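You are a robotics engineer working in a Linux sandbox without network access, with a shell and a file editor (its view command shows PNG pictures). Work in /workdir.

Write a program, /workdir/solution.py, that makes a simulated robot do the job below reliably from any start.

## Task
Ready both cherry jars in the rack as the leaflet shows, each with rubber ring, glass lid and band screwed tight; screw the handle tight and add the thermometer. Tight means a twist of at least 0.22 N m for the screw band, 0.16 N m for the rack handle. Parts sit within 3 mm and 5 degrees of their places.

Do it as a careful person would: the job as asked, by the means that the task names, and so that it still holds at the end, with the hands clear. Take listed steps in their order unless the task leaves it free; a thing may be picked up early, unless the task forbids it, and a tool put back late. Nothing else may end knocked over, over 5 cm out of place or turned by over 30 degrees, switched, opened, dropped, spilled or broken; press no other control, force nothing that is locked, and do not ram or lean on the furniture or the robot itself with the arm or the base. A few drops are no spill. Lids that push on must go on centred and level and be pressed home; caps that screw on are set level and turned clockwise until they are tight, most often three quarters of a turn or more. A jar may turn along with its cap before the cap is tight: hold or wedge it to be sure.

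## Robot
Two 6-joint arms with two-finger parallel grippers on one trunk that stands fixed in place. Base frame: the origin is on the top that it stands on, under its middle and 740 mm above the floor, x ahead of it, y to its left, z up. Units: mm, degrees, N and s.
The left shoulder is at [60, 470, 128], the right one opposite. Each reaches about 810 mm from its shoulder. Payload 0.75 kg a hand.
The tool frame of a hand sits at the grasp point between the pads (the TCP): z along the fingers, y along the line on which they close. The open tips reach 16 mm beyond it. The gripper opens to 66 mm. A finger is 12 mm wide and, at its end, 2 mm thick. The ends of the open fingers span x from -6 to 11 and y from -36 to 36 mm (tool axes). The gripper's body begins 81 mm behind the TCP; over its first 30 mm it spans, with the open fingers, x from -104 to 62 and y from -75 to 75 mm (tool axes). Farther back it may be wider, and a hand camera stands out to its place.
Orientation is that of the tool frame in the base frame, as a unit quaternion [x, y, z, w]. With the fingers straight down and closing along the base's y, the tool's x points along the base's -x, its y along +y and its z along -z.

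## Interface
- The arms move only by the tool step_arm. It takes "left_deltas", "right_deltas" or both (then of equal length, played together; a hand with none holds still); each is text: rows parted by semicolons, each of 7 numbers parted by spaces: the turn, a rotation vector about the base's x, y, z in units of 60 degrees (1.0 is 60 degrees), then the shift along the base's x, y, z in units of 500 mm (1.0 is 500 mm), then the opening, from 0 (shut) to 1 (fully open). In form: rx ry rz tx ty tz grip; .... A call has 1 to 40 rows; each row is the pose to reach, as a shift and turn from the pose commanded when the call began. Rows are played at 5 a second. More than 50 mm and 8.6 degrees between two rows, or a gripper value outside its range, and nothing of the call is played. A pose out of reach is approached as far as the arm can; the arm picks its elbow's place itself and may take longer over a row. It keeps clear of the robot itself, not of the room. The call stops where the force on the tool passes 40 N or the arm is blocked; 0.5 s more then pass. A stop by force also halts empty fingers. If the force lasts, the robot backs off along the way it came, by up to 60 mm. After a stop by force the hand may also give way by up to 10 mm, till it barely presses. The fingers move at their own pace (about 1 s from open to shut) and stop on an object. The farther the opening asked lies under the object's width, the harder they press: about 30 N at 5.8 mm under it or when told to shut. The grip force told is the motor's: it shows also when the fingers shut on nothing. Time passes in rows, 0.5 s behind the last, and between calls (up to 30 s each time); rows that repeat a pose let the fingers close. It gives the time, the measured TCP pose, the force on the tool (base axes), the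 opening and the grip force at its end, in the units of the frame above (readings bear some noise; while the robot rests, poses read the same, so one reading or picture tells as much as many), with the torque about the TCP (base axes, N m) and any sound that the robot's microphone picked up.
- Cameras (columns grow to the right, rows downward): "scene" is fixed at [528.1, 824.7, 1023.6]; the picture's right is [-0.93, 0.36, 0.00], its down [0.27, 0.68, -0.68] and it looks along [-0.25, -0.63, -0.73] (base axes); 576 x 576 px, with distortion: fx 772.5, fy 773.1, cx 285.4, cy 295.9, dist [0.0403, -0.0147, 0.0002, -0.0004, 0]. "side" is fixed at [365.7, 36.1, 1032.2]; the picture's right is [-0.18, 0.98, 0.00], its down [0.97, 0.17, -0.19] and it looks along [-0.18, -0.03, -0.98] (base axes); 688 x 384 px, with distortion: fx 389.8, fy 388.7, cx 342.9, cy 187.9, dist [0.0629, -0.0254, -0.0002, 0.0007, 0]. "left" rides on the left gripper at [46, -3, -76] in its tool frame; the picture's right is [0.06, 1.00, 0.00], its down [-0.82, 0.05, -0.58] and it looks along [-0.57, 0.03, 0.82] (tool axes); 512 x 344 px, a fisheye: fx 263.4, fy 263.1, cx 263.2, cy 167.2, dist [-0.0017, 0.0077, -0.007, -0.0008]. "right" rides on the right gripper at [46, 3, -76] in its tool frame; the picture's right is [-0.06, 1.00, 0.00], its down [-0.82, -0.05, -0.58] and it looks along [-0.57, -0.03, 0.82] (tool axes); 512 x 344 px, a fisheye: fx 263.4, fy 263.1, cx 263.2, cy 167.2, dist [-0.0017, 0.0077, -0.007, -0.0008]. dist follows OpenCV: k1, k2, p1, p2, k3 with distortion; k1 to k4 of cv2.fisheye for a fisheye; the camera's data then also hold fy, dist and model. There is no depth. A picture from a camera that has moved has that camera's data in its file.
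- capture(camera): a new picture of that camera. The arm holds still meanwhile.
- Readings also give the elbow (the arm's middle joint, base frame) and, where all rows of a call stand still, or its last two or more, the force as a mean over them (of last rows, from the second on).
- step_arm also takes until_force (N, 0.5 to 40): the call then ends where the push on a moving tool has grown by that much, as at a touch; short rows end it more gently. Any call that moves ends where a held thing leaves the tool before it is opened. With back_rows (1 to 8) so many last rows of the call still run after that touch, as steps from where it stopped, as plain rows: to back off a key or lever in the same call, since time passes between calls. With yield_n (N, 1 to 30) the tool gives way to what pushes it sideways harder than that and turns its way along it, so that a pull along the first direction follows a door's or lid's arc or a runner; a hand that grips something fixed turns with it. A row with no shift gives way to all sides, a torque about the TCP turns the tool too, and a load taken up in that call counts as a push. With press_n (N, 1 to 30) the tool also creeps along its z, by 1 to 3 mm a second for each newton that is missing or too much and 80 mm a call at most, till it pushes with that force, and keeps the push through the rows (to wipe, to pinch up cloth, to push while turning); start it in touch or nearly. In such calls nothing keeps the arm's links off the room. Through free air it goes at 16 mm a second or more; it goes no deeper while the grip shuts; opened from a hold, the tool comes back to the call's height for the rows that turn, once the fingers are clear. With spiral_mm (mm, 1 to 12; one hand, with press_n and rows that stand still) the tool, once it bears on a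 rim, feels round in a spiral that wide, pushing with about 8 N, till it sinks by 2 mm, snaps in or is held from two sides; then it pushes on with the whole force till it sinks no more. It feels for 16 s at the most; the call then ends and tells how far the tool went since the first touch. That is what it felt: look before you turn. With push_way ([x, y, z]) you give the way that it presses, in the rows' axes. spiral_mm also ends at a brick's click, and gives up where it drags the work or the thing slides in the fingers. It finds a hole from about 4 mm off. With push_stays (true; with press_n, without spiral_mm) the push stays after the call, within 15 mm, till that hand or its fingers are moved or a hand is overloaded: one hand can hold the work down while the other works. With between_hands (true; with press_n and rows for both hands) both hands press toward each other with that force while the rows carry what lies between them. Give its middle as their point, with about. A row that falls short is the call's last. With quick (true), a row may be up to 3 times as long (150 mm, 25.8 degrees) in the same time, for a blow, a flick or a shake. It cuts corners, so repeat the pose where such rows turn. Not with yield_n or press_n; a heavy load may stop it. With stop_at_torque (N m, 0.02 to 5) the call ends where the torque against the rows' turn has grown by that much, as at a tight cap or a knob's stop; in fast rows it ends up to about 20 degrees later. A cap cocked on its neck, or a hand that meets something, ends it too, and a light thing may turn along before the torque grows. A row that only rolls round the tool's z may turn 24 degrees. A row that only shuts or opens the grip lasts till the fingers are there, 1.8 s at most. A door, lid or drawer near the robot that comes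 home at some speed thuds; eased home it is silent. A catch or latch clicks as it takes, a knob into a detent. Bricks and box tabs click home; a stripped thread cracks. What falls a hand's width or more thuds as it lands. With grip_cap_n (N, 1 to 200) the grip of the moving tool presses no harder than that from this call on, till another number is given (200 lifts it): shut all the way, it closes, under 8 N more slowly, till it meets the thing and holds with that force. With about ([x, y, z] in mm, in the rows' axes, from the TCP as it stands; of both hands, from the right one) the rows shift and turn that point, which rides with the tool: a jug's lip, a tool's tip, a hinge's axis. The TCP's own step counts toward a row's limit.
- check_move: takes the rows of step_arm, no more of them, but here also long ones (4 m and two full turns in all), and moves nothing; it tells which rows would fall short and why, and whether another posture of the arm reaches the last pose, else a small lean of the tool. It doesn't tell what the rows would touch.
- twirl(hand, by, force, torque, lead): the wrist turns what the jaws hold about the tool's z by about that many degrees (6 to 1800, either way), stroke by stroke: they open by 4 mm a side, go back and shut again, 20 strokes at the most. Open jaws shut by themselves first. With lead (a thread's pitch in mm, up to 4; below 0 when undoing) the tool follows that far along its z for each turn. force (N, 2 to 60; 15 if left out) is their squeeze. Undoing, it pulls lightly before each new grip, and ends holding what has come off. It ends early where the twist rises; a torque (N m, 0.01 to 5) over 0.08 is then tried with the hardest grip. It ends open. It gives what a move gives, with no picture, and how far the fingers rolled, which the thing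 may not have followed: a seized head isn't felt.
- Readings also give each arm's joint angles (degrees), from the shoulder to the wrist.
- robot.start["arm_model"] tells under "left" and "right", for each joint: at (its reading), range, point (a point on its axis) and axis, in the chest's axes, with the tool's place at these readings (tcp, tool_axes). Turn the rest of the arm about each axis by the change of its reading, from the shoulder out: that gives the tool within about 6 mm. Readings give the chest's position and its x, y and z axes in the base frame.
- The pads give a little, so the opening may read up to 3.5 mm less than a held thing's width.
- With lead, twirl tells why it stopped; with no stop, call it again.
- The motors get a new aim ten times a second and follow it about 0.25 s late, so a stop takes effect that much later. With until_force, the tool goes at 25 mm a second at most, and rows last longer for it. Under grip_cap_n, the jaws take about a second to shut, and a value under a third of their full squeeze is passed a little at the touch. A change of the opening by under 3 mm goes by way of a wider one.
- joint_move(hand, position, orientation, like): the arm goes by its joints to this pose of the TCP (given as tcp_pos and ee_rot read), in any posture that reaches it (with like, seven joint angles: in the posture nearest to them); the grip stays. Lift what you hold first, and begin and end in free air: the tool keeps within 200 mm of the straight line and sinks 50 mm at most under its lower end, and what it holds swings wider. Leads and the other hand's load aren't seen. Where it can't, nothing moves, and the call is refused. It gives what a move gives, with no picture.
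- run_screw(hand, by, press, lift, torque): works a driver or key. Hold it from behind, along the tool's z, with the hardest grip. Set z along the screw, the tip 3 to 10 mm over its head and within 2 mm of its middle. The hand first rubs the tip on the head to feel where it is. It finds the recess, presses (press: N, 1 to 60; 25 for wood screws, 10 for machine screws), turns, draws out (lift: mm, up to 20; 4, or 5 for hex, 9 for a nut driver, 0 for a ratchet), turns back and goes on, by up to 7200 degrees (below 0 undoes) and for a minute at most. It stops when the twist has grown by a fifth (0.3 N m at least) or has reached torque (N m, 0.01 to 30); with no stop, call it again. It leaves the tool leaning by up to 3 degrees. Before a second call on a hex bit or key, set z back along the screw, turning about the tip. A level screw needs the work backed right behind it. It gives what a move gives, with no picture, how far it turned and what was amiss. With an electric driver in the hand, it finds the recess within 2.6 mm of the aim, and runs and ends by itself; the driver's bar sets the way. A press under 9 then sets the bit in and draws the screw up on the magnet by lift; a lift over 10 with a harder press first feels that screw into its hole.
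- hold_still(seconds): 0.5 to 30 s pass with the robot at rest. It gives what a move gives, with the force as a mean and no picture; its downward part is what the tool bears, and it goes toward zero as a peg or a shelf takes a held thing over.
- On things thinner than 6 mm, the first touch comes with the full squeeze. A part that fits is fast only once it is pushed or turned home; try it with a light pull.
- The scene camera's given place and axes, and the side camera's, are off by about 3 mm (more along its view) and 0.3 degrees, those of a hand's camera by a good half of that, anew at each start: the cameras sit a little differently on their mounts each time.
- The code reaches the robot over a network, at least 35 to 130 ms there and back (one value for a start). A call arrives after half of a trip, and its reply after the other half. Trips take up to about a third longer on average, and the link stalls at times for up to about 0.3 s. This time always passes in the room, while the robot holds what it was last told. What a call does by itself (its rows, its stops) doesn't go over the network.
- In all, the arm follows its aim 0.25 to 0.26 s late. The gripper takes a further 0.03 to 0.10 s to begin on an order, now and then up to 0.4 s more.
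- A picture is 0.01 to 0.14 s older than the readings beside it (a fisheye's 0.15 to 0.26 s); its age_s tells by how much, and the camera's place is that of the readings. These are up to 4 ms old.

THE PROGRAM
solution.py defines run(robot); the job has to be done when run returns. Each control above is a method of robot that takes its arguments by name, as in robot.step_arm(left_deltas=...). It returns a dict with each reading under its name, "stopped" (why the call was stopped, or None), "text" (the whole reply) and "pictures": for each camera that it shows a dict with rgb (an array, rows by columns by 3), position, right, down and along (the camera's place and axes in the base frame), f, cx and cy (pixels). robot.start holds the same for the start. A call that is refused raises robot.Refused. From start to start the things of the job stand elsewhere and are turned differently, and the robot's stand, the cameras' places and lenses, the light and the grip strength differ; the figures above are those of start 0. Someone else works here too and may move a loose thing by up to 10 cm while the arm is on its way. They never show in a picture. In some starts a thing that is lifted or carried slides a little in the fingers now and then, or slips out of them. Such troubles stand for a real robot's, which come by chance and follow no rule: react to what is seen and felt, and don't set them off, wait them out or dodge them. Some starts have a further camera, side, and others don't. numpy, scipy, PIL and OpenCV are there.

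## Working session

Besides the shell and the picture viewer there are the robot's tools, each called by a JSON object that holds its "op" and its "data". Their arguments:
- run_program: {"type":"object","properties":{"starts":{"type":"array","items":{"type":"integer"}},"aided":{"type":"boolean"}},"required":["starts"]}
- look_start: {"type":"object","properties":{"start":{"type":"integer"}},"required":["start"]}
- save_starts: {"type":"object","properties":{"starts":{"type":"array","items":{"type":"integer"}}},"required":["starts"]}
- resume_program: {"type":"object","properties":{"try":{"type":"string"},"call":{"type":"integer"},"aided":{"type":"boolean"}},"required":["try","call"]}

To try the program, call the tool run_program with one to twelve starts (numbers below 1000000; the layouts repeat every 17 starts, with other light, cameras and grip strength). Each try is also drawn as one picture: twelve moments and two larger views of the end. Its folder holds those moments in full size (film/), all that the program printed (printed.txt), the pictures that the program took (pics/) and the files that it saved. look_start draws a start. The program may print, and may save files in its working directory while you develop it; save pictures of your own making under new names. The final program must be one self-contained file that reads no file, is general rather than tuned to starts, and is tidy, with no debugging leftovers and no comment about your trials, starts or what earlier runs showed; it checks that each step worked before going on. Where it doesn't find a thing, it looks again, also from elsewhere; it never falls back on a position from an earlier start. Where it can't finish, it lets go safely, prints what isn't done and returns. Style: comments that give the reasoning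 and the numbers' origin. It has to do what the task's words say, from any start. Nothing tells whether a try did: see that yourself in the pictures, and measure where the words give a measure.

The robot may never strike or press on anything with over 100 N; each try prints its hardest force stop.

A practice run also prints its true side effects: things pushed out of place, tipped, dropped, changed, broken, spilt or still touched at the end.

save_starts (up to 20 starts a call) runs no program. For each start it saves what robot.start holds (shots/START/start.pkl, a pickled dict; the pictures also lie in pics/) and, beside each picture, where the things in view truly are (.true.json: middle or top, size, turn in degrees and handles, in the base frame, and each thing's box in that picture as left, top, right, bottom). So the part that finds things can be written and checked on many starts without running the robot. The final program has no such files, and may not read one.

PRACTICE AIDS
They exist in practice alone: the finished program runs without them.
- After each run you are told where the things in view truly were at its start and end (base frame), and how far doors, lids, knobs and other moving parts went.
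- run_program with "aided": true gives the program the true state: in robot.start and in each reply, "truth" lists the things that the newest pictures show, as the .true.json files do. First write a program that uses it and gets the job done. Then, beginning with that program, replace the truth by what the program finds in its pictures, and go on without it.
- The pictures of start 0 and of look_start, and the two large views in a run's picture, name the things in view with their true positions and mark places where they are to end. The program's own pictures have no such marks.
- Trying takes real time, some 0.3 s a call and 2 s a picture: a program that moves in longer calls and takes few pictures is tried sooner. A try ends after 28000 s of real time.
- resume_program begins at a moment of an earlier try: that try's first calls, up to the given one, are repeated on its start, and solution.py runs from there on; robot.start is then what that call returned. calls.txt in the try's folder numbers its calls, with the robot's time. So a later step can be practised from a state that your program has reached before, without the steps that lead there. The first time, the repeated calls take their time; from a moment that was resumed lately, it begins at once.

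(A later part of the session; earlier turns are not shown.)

```bash
cd /workdir && ls -la . src dev runs && cat src/a_head.py src/b_arm.py
```

```text
.:
total 68
drwxr-xr-x  9 agent agent  4096 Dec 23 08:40 .
drwxr-xr-x 22 root  root   4096 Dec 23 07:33 ..
drwxr-xr-x  2 agent agent  4096 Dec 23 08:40 dev
drwxr-xr-x  2 agent agent  4096 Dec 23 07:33 pics
drwxr-xr-x  7 agent agent  4096 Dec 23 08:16 runs
drwxr-xr-x 19 agent agent  4096 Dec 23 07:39 shots
-rw-r--r--  1 agent agent 29018 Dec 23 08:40 solution.py
drwxr-xr-x  2 agent agent  4096 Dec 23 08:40 src
drwxr-xr-x  3 agent agent  4096 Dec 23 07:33 start0
drwxr-xr-x  2 agent agent  4096 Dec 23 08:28 v

dev:
total 622844
drwxr-xr-x 2 agent agent      4096 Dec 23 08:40 .
drwxr-xr-x 9 agent agent      4096 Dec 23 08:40 ..
-rw-r--r-- 1 agent agent      3342 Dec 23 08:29 ba1.py
-rw-r--r-- 1 agent agent      1966 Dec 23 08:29 ba2.py
-rw-r--r-- 1 agent agent      2337 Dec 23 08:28 ba3.py
-rw-r--r-- 1 agent agent      1584 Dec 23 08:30 ba4.py
-rw-r--r-- 1 agent agent      1589 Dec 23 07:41 base0.py
-rw-r--r-- 1 agent agent      2063 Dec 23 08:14 base1.py
-rw-r--r-- 1 agent agent      2118 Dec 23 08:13 cam.py
-rw-r--r-- 1 agent agent       474 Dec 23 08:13 crop.py
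-rw-r--r-- 1 agent agent      1857 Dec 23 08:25 edge.py
-rw-r--r-- 1 agent agent      1530 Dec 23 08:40 fake.py
-rw-r--r-- 1 agent agent      2369 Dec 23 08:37 fing.py
-rw-r--r-- 1 agent agent  44198232 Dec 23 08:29 fit_004_start2.pkl
-rw-r--r-- 1 agent agent  32844060 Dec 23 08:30 fit_004_start3.pkl
-rw-r--r-- 1 agent agent  37674453 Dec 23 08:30 fit_004_start9.pkl
-rw-r--r-- 1 agent agent       673 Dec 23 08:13 grid.py
-rw-r--r-- 1 agent agent       833 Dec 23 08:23 holes.py
-rw-r--r-- 1 agent agent      1139 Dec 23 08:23 kin.py
-rw-r--r-- 1 agent agent      1101 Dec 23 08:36 lay.py
-rw-r--r-- 1 agent agent 201121849 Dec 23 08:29 obs_004_start2.pkl
-rw-r--r-- 1 agent agent 150318436 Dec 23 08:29 obs_004_start3.pkl
-rw-r--r-- 1 agent agent 171520948 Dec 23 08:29 obs_004_start9.pkl
-rw-r--r-- 1 agent agent      1076 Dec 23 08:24 plot.py
-rw-r--r-- 1 agent agent       768 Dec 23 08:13 t1.py
-rw-r--r-- 1 agent agent       705 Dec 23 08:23 t2.py
-rw-r--r-- 1 agent agent      1355 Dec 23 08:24 t3.py
-rw-r--r-- 1 agent agent      1019 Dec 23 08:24 t4.py
-rw-r--r-- 1 agent agent       673 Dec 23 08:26 t5.py
-rw-r--r-- 1 agent agent       935 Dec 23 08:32 t6.py
-rw-r--r-- 1 agent agent       740 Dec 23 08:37 t7.py

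runs:
total 28
drwxr-xr-x 7 agent agent 4096 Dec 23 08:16 .
drwxr-xr-x 9 agent agent 4096 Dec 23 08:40 ..
drwxr-xr-x 3 agent agent 4096 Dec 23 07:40 002_start12
drwxr-xr-x 4 agent agent 4096 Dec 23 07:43 003_start0
drwxr-xr-x 4 agent agent 4096 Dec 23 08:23 004_start2
drwxr-xr-x 4 agent agent 4096 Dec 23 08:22 004_start3
drwxr-xr-x 4 agent agent 4096 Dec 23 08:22 004_start9

src:
total 52
drwxr-xr-x 2 agent agent  4096 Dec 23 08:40 .
drwxr-xr-x 9 agent agent  4096 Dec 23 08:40 ..
-rw-r--r-- 1 agent agent  2537 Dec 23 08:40 a_head.py
-rw-r--r-- 1 agent agent 10146 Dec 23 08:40 b_arm.py
-rw-r--r-- 1 agent agent  6795 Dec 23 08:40 c_view.py
-rw-r--r-- 1 agent agent  4313 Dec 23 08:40 d_calib.py
-rw-r--r-- 1 agent agent  1092 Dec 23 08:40 dev_log.py
-rw-r--r-- 1 agent agent  4135 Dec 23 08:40 x1.py
"""Load the boiler rack as its leaflet shows.

Leaflet order: both jars into the cups, a rubber ring on each, a glass lid on each, a band
screwed onto each, the handle screwed onto the stud, the thermometer into its tube.

The parts fit with about 1 mm of play while the arms' readings are several degrees off. So
each arm first calibrates itself on the drain holes of the empty rack. After that, every part
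and its place are measured in the picture of the hand that joins them, where the remaining
errors of the arm cancel.

Units: mm, radians, N and s; base frame unless a comment says otherwise. Sizes of parts and
fingers were measured in hand camera pictures.
"""
from collections import namedtuple

import cv2
import numpy as np
from scipy.ndimage import map_coordinates
from scipy.spatial.transform import Rotation

DEG = np.pi / 180
UP = np.array([0.0, 0.0, 1.0])


class Trouble(Exception):
    """A step did not work out."""


class Slipped(Trouble):
    """The part has left the fingers."""


# ---------------------------------------------------------------- geometry

def spin(vector):
    """Rotation matrix of a rotation vector."""
    return cv2.Rodrigues(np.asarray(vector, float))[0]


def turn_of(matrix):
    """Rotation vector of a rotation matrix."""
    return Rotation.from_matrix(matrix).as_rotvec()


def nearest_rotation(matrix):
    u, _, vt = np.linalg.svd(matrix)
    return u @ vt


def unit(v):
    return v / np.linalg.norm(v, axis=-1, keepdims=True)


def wrap(angle):
    return (angle + np.pi) % (2 * np.pi) - np.pi


def bearing(v):
    return np.arctan2(v[1], v[0])


def flat(angle):
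    """Level unit vector with this bearing."""
    return np.array([np.cos(angle), np.sin(angle), 0.0])


def at_height(p, z):
    return np.array([p[0], p[1], z], float)


def apart(a, b):
    """Distance in plan."""
    return float(np.hypot(a[0] - b[0], a[1] - b[1]))


def angle_between(a, b):
    return float(np.arctan2(np.linalg.norm(np.cross(a, b)), np.dot(a, b)))


def swing(a, b):
    """Smallest rotation that takes the unit vector a to b."""
    normal = np.cross(a, b)
    return spin(normal / max(np.linalg.norm(normal), 1e-9) * angle_between(a, b))


def pointing(heading, lean=0.0):
    """Tool axes with the fingers down, the camera looking toward `heading` and the
    fingertips tipped that way by `lean`."""
    c, s = np.cos(lean), np.sin(lean)
    return spin(UP * heading) @ np.array([[-c, 0, s], [0, 1, 0], [-s, 0, -c]])


def heading_of(axes):
    return bearing(axes[:, 1]) - np.pi / 2


# ---------------------------------------------------------------- arms

JOINTS = [0, 1, 3, 4, 5, 6]   # of the seven readings, the third is no joint
FULL_OPEN = 66.0
TIP = 16.0                    # the fingertips reach this far beyond the TCP
REACH = 588.0                 # shoulder to wrist: 606 when stretched, and unruly near that
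ROLL_LIMIT = 160 * DEG        # the wrist rolls 175 degrees; keep some for corrections
# Friction: a joint starts to move only once its command leads it by this much.
PLAY = np.array([0.2, 1.0, 0.5, 0.2, 0.22, 0.2]) * DEG
# Joint errors that are not worth a move: each is about 0.3 mm at the fingertips.
NEGLIGIBLE = np.array([0.03, 0.05, 0.04, 0.08, 0.07, 0.3]) * DEG
# Spread of an arm's 15 unknown errors: the zeros of six joints, the sag of shoulder, elbow
# and wrist per N m, the shift (mm) and turn of the camera on its mount.
ERROR_SPREAD = np.r_[np.array([2, 2, 2, 5, 3, 3, 0.1, 0.15, 0.4]) * DEG, [2.5] * 3, [0.2 * DEG] * 3]


class Arm:
    """One arm: where it truly is, and how to get it to a pose in spite of friction."""

    def __init__(self, robot, side):
        self.robot, self.side = robot, side
        start = robot.start
        model = start["arm_model"][side]
        chest = np.array(start["chest position"])
        self.zero = np.array(model["at"])[JOINTS] * DEG
        self.axes0 = unit(np.array(model["axis"], float)[JOINTS])
        self.points0 = np.array(model["point"])[JOINTS] + chest
        self.tcp0 = np.array(model["tcp"]) + chest
        self.tool0 = nearest_rotation(np.array(model["tool_axes"]).T)
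        self.shoulder = self.points0[1]
        self.hand_length = np.linalg.norm(self.tcp0 - self.points0[4])
        self.sign = 1 if self.shoulder[1] > 0 else -1
        # The camera's mount as the task gives it; calibration finds how it sits today.
        picture = start["pictures"][side]
        given = np.array([picture["right"], picture["down"], picture["along"]]).T
        self.mount = np.array([46.5, -2.8 * self.sign, -76.2])
        self.mount_axes = nearest_rotation(self.tool0.T @ given)
        self.errors = np.zeros(15)
        self.lead = np.zeros(6)     # how far the command stands from the middle of the play
        self.asked_opening = FULL_OPEN
        self.read(start)

    def chain(self, q):
        """TCP, tool axes, joint axes and points on them, at these joint angles."""
        turn, shift, axes, points = np.eye(3), np.zeros(3), [], []
        for axis, point, angle in zip(self.axes0, self.points0, q - self.zero):
            axes.append(turn @ axis)
            points.append(turn @ point + shift)
            step = spin(axis * angle)
            shift = shift + turn @ (point - step @ point)
            turn = turn @ step
        return turn @ self.tcp0 + shift, turn @ self.tool0, np.array(axes), np.array(points)

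    def miss(self, q, p, axes):
        """How far the pose (p, axes) lies from the one at q, and the Jacobian there."""
        p0, axes0, joint_axes, points = self.chain(q)
        jacobian = np.vstack([np.cross(joint_axes, p0 - points).T, joint_axes.T])
        return np.r_[p - p0, turn_of(axes @ axes0.T)], jacobian

    def read(self, reply):
        """Take over a reply. Joint angles and TCP pose are both rounded, so merge them."""
        side = self.side
        q = np.array(reply[side + "_joint angles"])[JOINTS] * DEG
        error, jacobian = self.miss(q, np.array(reply[side + "_tcp_pos"]),
                                    Rotation.from_quat(reply[side + "_ee_rot"]).as_matrix())
        weight = 1 / np.array([0.1] * 3 + [0.06 * DEG] * 3)
        self.q = q + np.linalg.lstsq(np.vstack([jacobian * weight[:, None], np.eye(6) / (0.04 * DEG)]),
                                     np.r_[error * weight, np.zeros(6)], rcond=None)[0]
        self.opening = reply[side + "_opening"]
        self.force = np.array(reply[side + "_contact_force"])
        self.torque = np.array(reply[side + "_wrist_torque"])

    def bend(self, q, errors):
        """True joint angles less the read ones: wrong zeros, and sag under the arm's weight."""
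        _, _, axes, points = self.chain(q)
        # Rough masses (kg) at elbow, wrist and hand; the calibration scales their effect.
        places, masses = points[[2, 4, 5]], np.array([0.7, 0.5, 0.65])
        result = errors[:6].copy()
        for k, joint in enumerate((1, 2, 4)):
            moment = np.cross(masses[k:] @ (places[k:] - points[joint]), -0.00981 * UP)
            result[joint] += errors[6 + k] * (axes[joint] @ moment)
        return result

    def pose(self, q=None, errors=None):
        """True TCP and tool axes."""
        q = self.q if q is None else q
        return self.chain(q + self.bend(q, self.errors if errors is None else errors))[:2]

    def camera(self, q=None, errors=None):
        """True place and axes of the hand camera."""
        errors = self.errors if errors is None else errors
        p, axes = self.pose(q, errors)
        return p + axes @ (self.mount + errors[9:12]), axes @ self.mount_axes @ spin(errors[12:])

    def roll_for(self, p, axes):
        """Wrist roll that this pose needs; none when the camera looks away from the shoulder."""
        return wrap(heading_of(axes) - bearing(p - self.shoulder))

    def reaches(self, p, axes):
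        wrist = p - self.hand_length * axes[:, 2]
        # Nearer than 135 mm, the hand would stand on the arm's own foot.
        return (np.linalg.norm(wrist - self.shoulder) <= REACH and apart(wrist, self.shoulder) > 135
                and abs(self.roll_for(p, axes)) <= ROLL_LIMIT)

    def joints_for(self, p, axes, near=None):
        """Joint readings at which the tool truly has this pose (elbow up)."""
        if near is None:
            sense = self.axes0[0, 2]
            waist = self.zero[0] + sense * wrap(bearing(p - self.shoulder) - bearing(self.points0[4] - self.shoulder))
            near = np.array([waist, 10 * DEG, 75 * DEG, 0, 95 * DEG, -sense * self.roll_for(p, axes)])
        q = near.copy()
        for _ in range(40):
            error, jacobian = self.miss(q + self.bend(q, self.errors), p, axes)
            step = np.linalg.solve(jacobian, error)
            q += step * min(1, 0.4 / max(abs(step).max(), 1e-9))
            if abs(step).max() < 1e-4:
                return q
        raise Trouble("a pose is out of the %s arm's reach" % self.side)

    def call(self, rows, **options):
        """One step_arm call; rows are (rotation vector, shift) from the commanded pose."""
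        grip = self.asked_opening / FULL_OPEN
        text = ";".join(" ".join("%.6f" % v for v in (*(turn / (60 * DEG)), *(shift / 500), grip))
                        for turn, shift in rows)
        reply = self.robot.step_arm(**{self.side + "_deltas": text}, **options)
        self.read(reply)
        return reply

    def play(self, path, **options):
        """Run through these joint readings, one a row. Where a joint turns round, its
        command first jumps across the play, so that the tool keeps to the path."""
        begin, lead, expected = self.q, self.lead.copy(), self.q.copy()
        commands, way = [begin + lead], np.zeros(6)
        for q in path:
            moves = abs(q - expected) > NEGLIGIBLE
            way = np.where(moves, np.sign(q - expected), way)
            lead = np.where(moves, way * np.maximum(PLAY, way * lead), lead)
            expected = np.where(moves, q, expected)
            commands.append(expected + lead)
        poses = [self.chain(commands[0])[:2]]
        for a, b in zip(commands, commands[1:]):
            p, axes = self.chain(b)[:2]
            # A row may be 50 mm and 8.6 degrees long.
            size = max(np.linalg.norm(p - poses[-1][0]) / 46, np.linalg.norm(turn_of(axes @ poses[-1][1].T)) / (8 * DEG))
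            poses += [self.chain(q)[:2] for q in np.linspace(a, b, int(size) + 2)[1:]]
        # Short calls keep each one's turn under half a circle, where it is unambiguous.
        for k in range(0, len(poses) - 1, 21):
            p0, axes0 = poses[k]
            reply = self.call([(turn_of(axes @ axes0.T), p - p0) for p, axes in poses[k + 1:k + 22]], **options)
            if reply["stopped"]:
                self.lead = np.zeros(6)
                return reply
        # A joint that has moved stands at the edge of its play; one that stuck needs more lead.
        moved = (way != 0) & (abs(self.q - begin) > 1.5 * NEGLIGIBLE)
        self.lead = np.where(moved, way * PLAY, np.clip(commands[-1] - self.q, -2.5 * PLAY, 2.5 * PLAY))
        return reply

    def line(self, p, axes, pace=30.0):
        """Joint path along a straight line, about `pace` mm a row, eased at both ends."""
        p0, axes0 = self.pose()
        turn = turn_of(axes @ axes0.T)
        count = int(1.3 * max(np.linalg.norm(p - p0) / pace, np.linalg.norm(turn) / (6 * DEG))) + 1
        path = [self.q]
        for t in np.arange(1, count + 1) / count:
            t -= 0.3 * np.sin(2 * np.pi * t) / (2 * np.pi)
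            path.append(self.joints_for(p0 + t * (p - p0), spin(t * turn) @ axes0, path[-1]))
        return path[1:]

    def run(self, path):
        stopped = self.play(path)["stopped"]
        if stopped:
            raise Trouble("the %s arm was stopped: %s" % (self.side, stopped))

    def go(self, p, axes, pace=30.0):
        self.run(self.line(p, axes, pace))

    def settle(self, p, axes, within=0.5, point=np.zeros(3), tries=8):
        """Correct until `point` (tool frame) lies within so many mm of where the pose puts it."""
        for _ in range(tries):
            now, now_axes = self.pose()
            error = now + now_axes @ point - p - axes @ point
            if np.linalg.norm(error * [1, 1, 0.6]) < within and angle_between(now_axes[:, 2], axes[:, 2]) < 0.6 * DEG:
                return True
            self.go(p, axes, 10.0)
        return False

    def grip(self, opening, **options):
        self.asked_opening = float(np.clip(opening, 0, FULL_OPEN))
        return self.call([(np.zeros(3), np.zeros(3))] * 2, **options)

    def look(self):
        return View(self.robot.capture(camera=self.side)["pictures"][self.side], self)
```

```bash
cd /workdir && cat src/c_view.py src/d_calib.py src/dev_log.py src/x1.py
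```

```text
# ---------------------------------------------------------------- pictures

# Colour mixes (R, G, B) in which a part stands out from the grey table and the wood.
CHANNELS = {"green": (-1, 1, 0), "orange": (1, -1.3, 0), "yellow": (0.5, 0.5, -1),
            "red": (1, -0.6, -0.4), "bright": (0.33, 0.34, 0.33)}


class View:
    """A picture of a hand camera, with the arm's state when it was taken."""

    def __init__(self, picture, arm):
        self.arm, self.q = arm, arm.q.copy()
        self.opening = arm.opening
        self.focal = np.array([picture["f"], picture["fy"]])
        self.centre = np.array([picture["cx"], picture["cy"]])
        self.dist = np.array(picture["dist"])[:4]
        self.shape = picture["rgb"].shape[:2]
        self.channels = {}
        self.place()
        # The table is grey: scaling by it takes out the light's colour and strength.
        rgb = picture["rgb"].astype(np.float32)
        top = rgb.max(2)
        grey = self.clear & (top > 60) & (top - rgb.min(2) < 0.2 * top)
        self.rgb = rgb * (150 / np.median(rgb[grey], axis=0) if grey.sum() > 500 else 1)

    def place(self):
        """Set the camera's pose from the arm's calibration, and mask the fingers."""
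        self.p, self.axes = self.arm.camera(self.q)
        self.tcp, self.tool = self.arm.pose(self.q)
        hidden = np.zeros(self.shape, np.uint8)
        # A finger's outline (tool frame; y from its pad outward), back to the picture's edge.
        outline = np.array([[19, 90, -24], [18, 20, -24], [9, 2, 15], [9, 0, 15], [-1, 0, 15],
                            [-14, 0, -60], [-14, 0, -110], [-14, 90, -110]], float)
        outline = np.vstack([np.linspace(a, b, 6) for a, b in zip(outline, outline[1:])])
        for side in (-1, 1):
            points = (outline + [0, self.opening / 2, 0]) * [1, side, 1]
            cv2.fillPoly(hidden, [np.int32(np.round(self.project(self.tcp + points @ self.tool.T)))], 1)
        self.clear = cv2.dilate(hidden, np.ones((7, 7), np.uint8)) == 0

    def stretch(self, angle):
        """The fisheye's image radius per unit of angle from its axis."""
        k, square = self.dist, angle * angle
        return 1 + square * (k[0] + square * (k[1] + square * (k[2] + square * k[3])))

    def project(self, points, pose=None):
        p, axes = pose or (self.p, self.axes)
        v = (points - p) @ axes
        radius = np.hypot(v[..., 0], v[..., 1]) + 1e-9
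        angle = np.minimum(np.arctan2(radius, v[..., 2]), 1.5)
        return v[..., :2] * (angle * self.stretch(angle) / radius)[..., None] * self.focal + self.centre

    def on_plane(self, pixels, z):
        """Where the rays of these pixels meet the level plane at height z."""
        xy = (pixels - self.centre) / self.focal
        radius = np.linalg.norm(xy, axis=-1) + 1e-9
        angle = radius
        for _ in range(5):
            angle = radius / self.stretch(angle)
        rays = np.concatenate([xy * (np.sin(angle) / radius)[..., None], np.cos(angle)[..., None]], -1) @ self.axes.T
        return self.p + rays * ((z - self.p[2]) / np.minimum(rays[..., 2], -1e-3))[..., None]

    def channel(self, name):
        if name not in self.channels:
            self.channels[name] = cv2.GaussianBlur(np.float32(self.rgb @ CHANNELS[name]), (0, 0), 0.8)
        return self.channels[name]

    def sample(self, name, pixels):
        return map_coordinates(self.channel(name), [pixels[..., 1], pixels[..., 0]], order=1, mode="nearest")

    def shows(self, pixels, fingers=False):
        """Which of these pixels lie in the picture, and beside the fingers unless those are meant."""
        height, width = self.shape
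        u, v = np.round(pixels[..., 0]).astype(int), np.round(pixels[..., 1]).astype(int)
        inside = (u > 2) & (u < width - 3) & (v > 2) & (v < height - 3)
        return inside if fingers else inside & self.clear[np.clip(v, 0, height - 1), np.clip(u, 0, width - 1)]

    def edges(self, name, pixels, normals, window, sign):
        """Steepest fall (sign 1), rise (-1) or either (0) of a channel within `window` pixels
        along each normal: its offset, and its slope per pixel (0 where there is none)."""
        steps = np.arange(-window - 0.5, window + 0.75, 0.5)
        profile = self.sample(name, pixels[:, None] + steps[:, None] * normals[:, None])
        slope = profile[:, :-2] - profile[:, 2:]
        slope = slope * sign if sign else abs(slope)
        k = np.clip(slope.argmax(1), 1, slope.shape[1] - 2)
        before, peak, after = (slope[np.arange(len(k)), k + i] for i in (-1, 0, 1))
        offset = steps[k + 1] + 0.25 * (before - after) / np.minimum(before - 2 * peak + after, -1e-6)
        real = (peak >= before) & (peak >= after)
        return np.where(real, offset, 0), np.where(real, peak, 0)

    def across(self, points, tangents):
        """Pixels of points on a line, and the line's normals in the picture."""
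        pixels = self.project(points)
        along = unit(self.project(points + 0.1 * tangents) - pixels)
        return pixels, np.stack([along[:, 1], -along[:, 0]], 1)

    def dark_spots(self):
        """Middles of the small, round, dark spots."""
        grey = self.channel("bright")
        around = cv2.morphologyEx(grey, cv2.MORPH_CLOSE, cv2.getStructuringElement(cv2.MORPH_ELLIPSE, (19, 19)))
        darkness = 1 - (grey + 4) / (around + 4)
        _, labels, stats, middles = cv2.connectedComponentsWithStats(np.uint8(darkness > 0.33))
        spots = []
        for label, (x, y, w, h, area) in enumerate(stats):
            corners = np.array([[x, y], [x + w, y + h], [x + w, y], [x, y + h]])
            if 4 <= area <= 260 and area > 0.58 * w * h and max(w, h) <= 2.3 * min(w, h) and self.shows(corners).all():
                box = np.s_[y - 2:y + h + 2, x - 2:x + w + 2]
                weight = np.clip(darkness[box] - 0.15, 0, None) * cv2.dilate(np.uint8(labels[box] == label), None)
                weight = np.minimum(weight, 0.8 * weight.max())
                spots.append([(weight * grid).sum() / weight.sum() for grid in np.mgrid[box][::-1]])
        return np.array(spots).reshape(-1, 2)


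def solve_robustly(residuals, x, prior, spread, rounds=3):
    """Gauss-Newton with a Gaussian prior. Residuals come in standard deviations; large ones
    count little (Cauchy weights). Gives the solution and its covariance."""
    for _ in range(rounds):
        r = residuals(x)
        jacobian = np.stack([(residuals(x + step) - r) / 1e-4 for step in np.diag(spread * 1e-4)], 1)
        weight = 1 / (1 + (r / 2) ** 2)
        normal = jacobian.T @ (jacobian * weight[:, None]) + np.eye(len(x))
        x = x - spread * np.linalg.solve(normal, jacobian.T @ (weight * r) + (x - prior) / spread)
    return x, np.linalg.inv(normal) * np.outer(spread, spread)


# ---------------------------------------------------------------- rack and calibration

# The rack's own frame: x along it, the origin under the stud.
RACK_FLOOR = 8.0
CUP_SPACING = 66.0
# Seven drain holes in each cup: one in the middle and six on a circle.
HOLES = np.array([[side * CUP_SPACING, 0, RACK_FLOOR] + radius * flat(k * 60 * DEG)
                  for side in (1, -1) for k, radius in enumerate([0] + [18.15] * 6)])


def on_rack(rack, points):
    """Points of the rack's frame in the base frame; rack is (x, y, bearing)."""
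    return np.asarray(points, float) @ spin(UP * rack[2]).T + at_height(rack, 0)


def match_holes(view):
    """Find the rack by its holes, wherever it stands: (rack, holes' numbers, their pixels).
    Which end is which is left open."""
    pixels = view.dark_spots()
    spots = view.on_plane(pixels, RACK_FLOOR)[:, :2] @ [1, 1j]
    model = HOLES[:, :2] @ [1, 1j]
    best, found = 6.5, None   # more than one cup's worth of holes
    # Try each pair of spots as the cups' middles; an uncalibrated camera misjudges size by 15 %.
    for i, j in zip(*np.nonzero(np.triu(abs(abs(spots[:, None] - spots) / (2 * CUP_SPACING) - 1) < 0.15))):
        scale = (spots[i] - spots[j]) / (2 * CUP_SPACING)
        middle = (spots[i] + spots[j]) / 2
        gaps = abs((middle + scale * model)[:, None] - spots)
        score = np.exp(-(gaps.min(1) / 3.5) ** 2).sum()
        if score > best:
            numbers = np.nonzero(gaps.min(1) < 4)[0]
            best = score
            found = np.array([middle.real, middle.imag, np.angle(scale)]), numbers, pixels[gaps.argmin(1)[numbers]]
    return found


def finger_lines():
    """Points and tangents (tool frame) on three edges of each fully open finger."""
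    half = FULL_OPEN / 2
    lines = [((-2, half, 10), (-8.6, half, -28), 16), ((6.5, half, 15), (1.5, half, 15), 5),
             ((9.7, half + 3.8, 11), (15.4, half + 16.7, -17.8), 16)]
    points = [np.linspace(a, b, n) * [1, side, 1] for a, b, n in lines for side in (1, -1)]
    return np.vstack(points), np.vstack([np.tile(unit(p[-1] - p[0]), (len(p), 1)) for p in points])


def fit_mount(arm, views):
    """How the camera is shifted on its mount, from the outline of the open fingers."""
    points, tangents = finger_lines()
    for window in (12, 6, 3, 2):
        seen = []
        for view in views:
            view.place()
            world = view.tcp + points @ view.tool.T
            pixels, normals = view.across(world, tangents @ view.tool.T)
            offset, slope = view.edges("bright", pixels, normals, window, 0)
            keep = slope > 12
            seen.append((view, world[keep], (pixels + offset[:, None] * normals)[keep], normals[keep]))
        now = arm.errors[9:12].copy()

        def residuals(shift):
            return np.hstack([((view.project(world - view.tool @ (shift - now)) - pixels) * normals).sum(1)
                              for view, world, pixels, normals in seen]) / (0.2 * window)

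        arm.errors[9:12] = solve_robustly(residuals, now, np.zeros(3), ERROR_SPREAD[9:12])[0]
    return arm.errors[9:12].copy()


def calibrate(arms, mounts, sightings, rack):
    """Fit the arms' errors and the rack's place to all sightings of its holes.
    Gives the rack and the mean pixel error of each sighting."""
    prior = np.r_[np.hstack([np.r_[np.zeros(9), mounts.get(arm, np.zeros(3)), np.zeros(3)] for arm in arms]), rack]
    spread = np.r_[np.tile(np.r_[ERROR_SPREAD[:9], [0.4] * 3, ERROR_SPREAD[12:]], len(arms)), 50, 50, 0.3]
    known = {}

    def misses(x):
        holes = on_rack(x[-3:], HOLES)
        result = []
        for view, numbers, pixels in sightings:
            errors = x[15 * arms.index(view.arm):][:15]
            key = (id(view), errors.tobytes())
            if key not in known:
                known[key] = view.arm.camera(view.q, errors)
            result.append(view.project(holes[numbers], known[key]) - pixels)
        return result

    x = np.r_[np.hstack([arm.errors for arm in arms]), rack]
    for noise in (10, 2, 0.4):
        x = solve_robustly(lambda y: np.vstack(misses(y)).ravel() / noise, x, prior, spread, 2)[0]
    for k, arm in enumerate(arms):
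        arm.errors = x[15 * k:15 * k + 15]
    return x[-3:], [np.linalg.norm(m, axis=1).mean() for m in misses(x)]


# ---------------------------------------------------------------- DEV ONLY
import pickle, sys, os, time, traceback
np.set_printoptions(precision=2, suppress=True, linewidth=200)
LOG = []
_F = open('dev.txt', 'w') if os.path.basename(os.getcwd()) != 'workdir' else sys.stdout
def dbg(*a):
    print(len(LOG) - 1, *a, file=_F, flush=True)
class Logged:
    def __init__(s, r):
        s.r = r; s.start = r.start; s.Refused = r.Refused; LOG.append(('start', {}, r.start)); s.truth = r.start.get('truth')
    def __getattr__(s, n):
        def f(**k):
            o = getattr(s.r, n)(**k); LOG.append((n, k, o))
            if o.get('truth'): s.truth = o['truth']
            if 'text' in o and 'chest axes' in o['text']:
                extra = [l for l in o['text'].split('\n') if not l.startswith(('t:', 'left_', 'right_', 'chest ', 'left joints', 'right joints'))]
                if extra or o['stopped']: dbg('TEXT', o['stopped'], extra)
            return o
        return f
STATE = {}
def dump():
    pickle.dump(LOG, open('log.pkl', 'wb')); pickle.dump(STATE, open('state.pkl', 'wb'))

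def travel(arm, p, axes, top):
    p0, a0 = arm.pose()
    if p0[2] < top - 5: arm.go(at_height(p0, top), a0)
    q0, q1 = arm.q, arm.joints_for(at_height(p, max(top, p[2])), axes)
    n = int(max(abs(q1 - q0) / (np.array([4, 4, 5, 7, 7, 7]) * DEG))) + 1
    arm.run(np.linspace(q0, q1, n + 1)[1:])
    if p[2] < top: arm.go(p, axes)

def aim(arm, target, heading, lean, height, tilt=17*DEG):
    axes = pointing(heading, lean)
    cam = target + height * (UP - np.tan(tilt + lean) * flat(heading))
    return cam - axes @ arm.mount, axes

def run(robot):
    robot = Logged(robot)
    try:
        arms = [Arm(robot, 'left'), Arm(robot, 'right')]
        T = robot.truth
        for arm in arms: travel(arm, np.array([270, 380 * arm.sign, 260.]), pointing(-arm.sign * 30 * DEG), 250)
        sightings, mounts, rack = [], {}, None
        for arm in arms:
            views = []
            plan = [(0, 5, 320, 25), (-50, 0, 250, 17), (-75, 10, 215, 12), (-25, 15, 200, 17), (0, -5, 240, 20), (25, 15, 200, 17), (75, 10, 215, 12), (50, 0, 250, 17), (15, 5, 300, 38), (-10, 0, 300, 45)]
            for turn, lean, height, tilt in plan:
                target = np.array([170, 0, 0.]) if rack is None else at_height(rack, 0)
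                p, axes = aim(arm, target, bearing(target - arm.shoulder) + turn * DEG, lean * DEG, height, tilt * DEG)
                if not arm.reaches(p, axes) or p[0] < 110: dbg('skip', turn, p); continue
                travel(arm, p, axes, 130 if abs(p[1] - target[1]) < 90 and abs(arm.pose()[0][1] - target[1]) < 90 else 215)
                view = arm.look(); views.append(view)
                if arm not in mounts: mounts[arm] = fit_mount(arm, views)
                m = match_holes(view)
                dbg(arm.side, p, m and (m[0], len(m[1])))
                if m:
                    r, numbers, pixels = m
                    if rack is None: rack = r
                    if abs(wrap(r[2] - rack[2])) > np.pi / 2: numbers = np.array([7, 11, 12, 13, 8, 9, 10, 0, 4, 5, 6, 1, 2, 3])[numbers]
                    sightings.append((view, numbers, pixels))
            mounts[arm] = fit_mount(arm, views)
            rack, res = calibrate(arms, mounts, sightings, rack)
            dbg('mount', mounts[arm], 'rack', rack[:2], rack[2] / DEG, np.array(res))
            travel(arm, np.array([270, 380 * arm.sign, 260.]), pointing(-arm.sign * 30 * DEG), 250)
        for arm in arms:
            dbg(arm.errors[:9] / DEG, arm.errors[9:12], arm.errors[12:] / DEG); STATE[arm.side] = arm.errors
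        STATE['rack'] = rack
        for arm in arms:
            for x, y in [(170, 310), (170, 210), (170, 110), (60, 250), (280, 250)]:
                travel(arm, np.array([x, y * arm.sign, 245.]), pointing(-arm.sign * 90 * DEG, -15 * DEG), 245); arm.look()
            for t in T:
                c = np.array(t['centre']); top = t['foot_top_z'][1]
                if t['name'] in ('boiler rack', 'ring board', 'handle holder', 'leaflet') or c[1] * arm.sign < 0: continue
                h = bearing(c - arm.shoulder)
                if t['name'] == 'screw band': continue
                for dz, dh, lean, fwd in [(85, 0, 0, 0), (40, 0, 0, 0), (26, 0, 0, 0)] + ([(40, 40, 20, 0), (50, 0, 0, -40)] if top > 100 else []):
                    if apart(c, [0, 0]) < 150 and dh: continue
                    axes = pointing(h + dh * DEG, lean * DEG); p = at_height(c, top + dz) + flat(h) * fwd
                    if top < 100 and min([apart(c, u['centre']) for u in T if u['foot_top_z'][1] > 100] + [apart(c, [0, 0])]) < 150 and dz < 80: continue
                    if dz == 85: travel(arm, p, axes, 230)
                    else: arm.go(p, axes)
                    errs = []
                    for _ in range(8):
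                        now, a = arm.pose(); errs.append(np.round(now - p, 1).tolist())
                        if arm.settle(p, axes, tries=1): break
                    dbg(t['name'], dz, errs); arm.look()
            travel(arm, np.array([270, 380 * arm.sign, 260.]), pointing(-arm.sign * 30 * DEG), 250)
    except Exception:
        traceback.print_exc()
    finally:
        dump()
```

{"op": "run_program", "data": {"starts": [2,9], "aided": true}}

```text
start 2: the program ran to its end; ended at 345 s after 356 calls; force stops 0; side effects: none; picture: runs/005_start2/film.png
truly, at the start (base frame, mm): boiler rack middle [186.0, -18.0, 22.0], turned 91.0 degrees; open jar of cherries middle [92.0, -213.0, 53.0], turned 92.0 degrees; rubber ring middle [280.0, -291.0, 18.0], turned 71.0 degrees; glass lid middle [324.0, 61.0, 6.0], turned 115.0 degrees; open jar of cherries middle [181.0, -301.0, 53.0], turned 117.0 degrees; rubber ring middle [306.0, -215.0, 18.0], turned 71.0 degrees; glass lid middle [343.0, 183.0, 6.0], turned 65.0 degrees; bottling thermometer middle [61.0, 310.0, 82.0], turned 72.0 degrees; screw band middle [158.0, 179.0, 14.0], turned 86.0 degrees; screw band middle [242.0, 204.0, 14.0], turned 119.0 degrees; rack handle middle [37.0, 234.0, 88.0], turned 72.0 degrees; ring board middle [293.0, -253.0, 8.0], turned 71.0 degrees; handle holder middle [49.0, 272.0, 20.0], turned 72.0 degrees
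truly, at the end (base frame, mm): boiler rack middle [186.0, -18.0, 22.0], turned 91.0 degrees; open jar of cherries middle [92.0, -213.0, 53.0], turned 92.0 degrees; rubber ring middle [280.0, -291.0, 18.0], turned 71.0 degrees; glass lid middle [324.0, 61.0, 6.0], turned 115.0 degrees; open jar of cherries middle [181.0, -301.0, 53.0], turned 117.0 degrees; rubber ring middle [306.0, -215.0, 18.0], turned 71.0 degrees; glass lid middle [343.0, 183.0, 6.0], turned 65.0 degrees; bottling thermometer middle [61.0, 310.0, 82.0], turned 72.0 degrees; screw band middle [158.0, 179.0, 14.0], turned 86.0 degrees; screw band middle [242.0, 204.0, 14.0], turned 119.0 degrees; rack handle middle [37.0, 234.0, 88.0], turned 72.0 degrees; ring board middle [293.0, -253.0, 8.0], turned 71.0 degrees; handle holder middle [49.0, 272.0, 20.0], turned 72.0 degrees

start 9: the program ran to its end; ended at 319 s after 325 calls; force stops 0; side effects: none; picture: runs/005_start9/film.png
truly, at the start (base frame, mm): boiler rack middle [171.0, -10.0, 22.0], turned -82.0 degrees; open jar of cherries middle [239.0, 180.0, 53.0], turned -80.0 degrees; rubber ring middle [18.0, 247.0, 18.0], turned -74.0 degrees; glass lid middle [6.0, -123.0, 6.0], turned -58.0 degrees; open jar of cherries middle [134.0, 223.0, 53.0], turned -81.0 degrees; rubber ring middle [40.0, 170.0, 18.0], turned -74.0 degrees; glass lid middle [4.0, -225.0, 6.0], turned -129.0 degrees; bottling thermometer middle [293.0, -259.0, 82.0], turned -78.0 degrees; screw band middle [192.0, -198.0, 14.0], turned -89.0 degrees; screw band middle [180.0, -281.0, 14.0], turned -74.0 degrees; rack handle middle [277.0, -181.0, 88.0], turned -78.0 degrees; leaflet middle [478.0, 100.0, 133.0], turned -86.0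 degrees; handle holder middle [285.0, -220.0, 20.0], turned -78.0 degrees; ring board middle [29.0, 208.0, 8.0], turned -74.0 degrees
truly, at the end (base frame, mm): boiler rack middle [171.0, -10.0, 22.0], turned -82.0 degrees; open jar of cherries middle [239.0, 180.0, 53.0], turned -80.0 degrees; rubber ring middle [18.0, 247.0, 18.0], turned -74.0 degrees; glass lid middle [6.0, -123.0, 6.0], turned -58.0 degrees; open jar of cherries middle [134.0, 223.0, 53.0], turned -81.0 degrees; rubber ring middle [40.0, 170.0, 18.0], turned -74.0 degrees; glass lid middle [4.0, -225.0, 6.0], turned -129.0 degrees; bottling thermometer middle [293.0, -259.0, 82.0], turned -78.0 degrees; screw band middle [192.0, -198.0, 14.0], turned -89.0 degrees; screw band middle [180.0, -281.0, 14.0], turned -74.0 degrees; rack handle middle [277.0, -181.0, 88.0], turned -78.0 degrees; handle holder middle [285.0, -220.0, 20.0], turned -78.0 degrees; star anise jar middle [533.0, -535.0, 55.0], turned -102.0 degrees; ring board middle [29.0, 208.0, 8.0], turned -74.0 degrees; leaflet middle [478.0, 100.0, 133.0], turned -86.0 degrees; pectin jar middle [545.0, -635.0, 55.0], turned -82.0 degrees
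```

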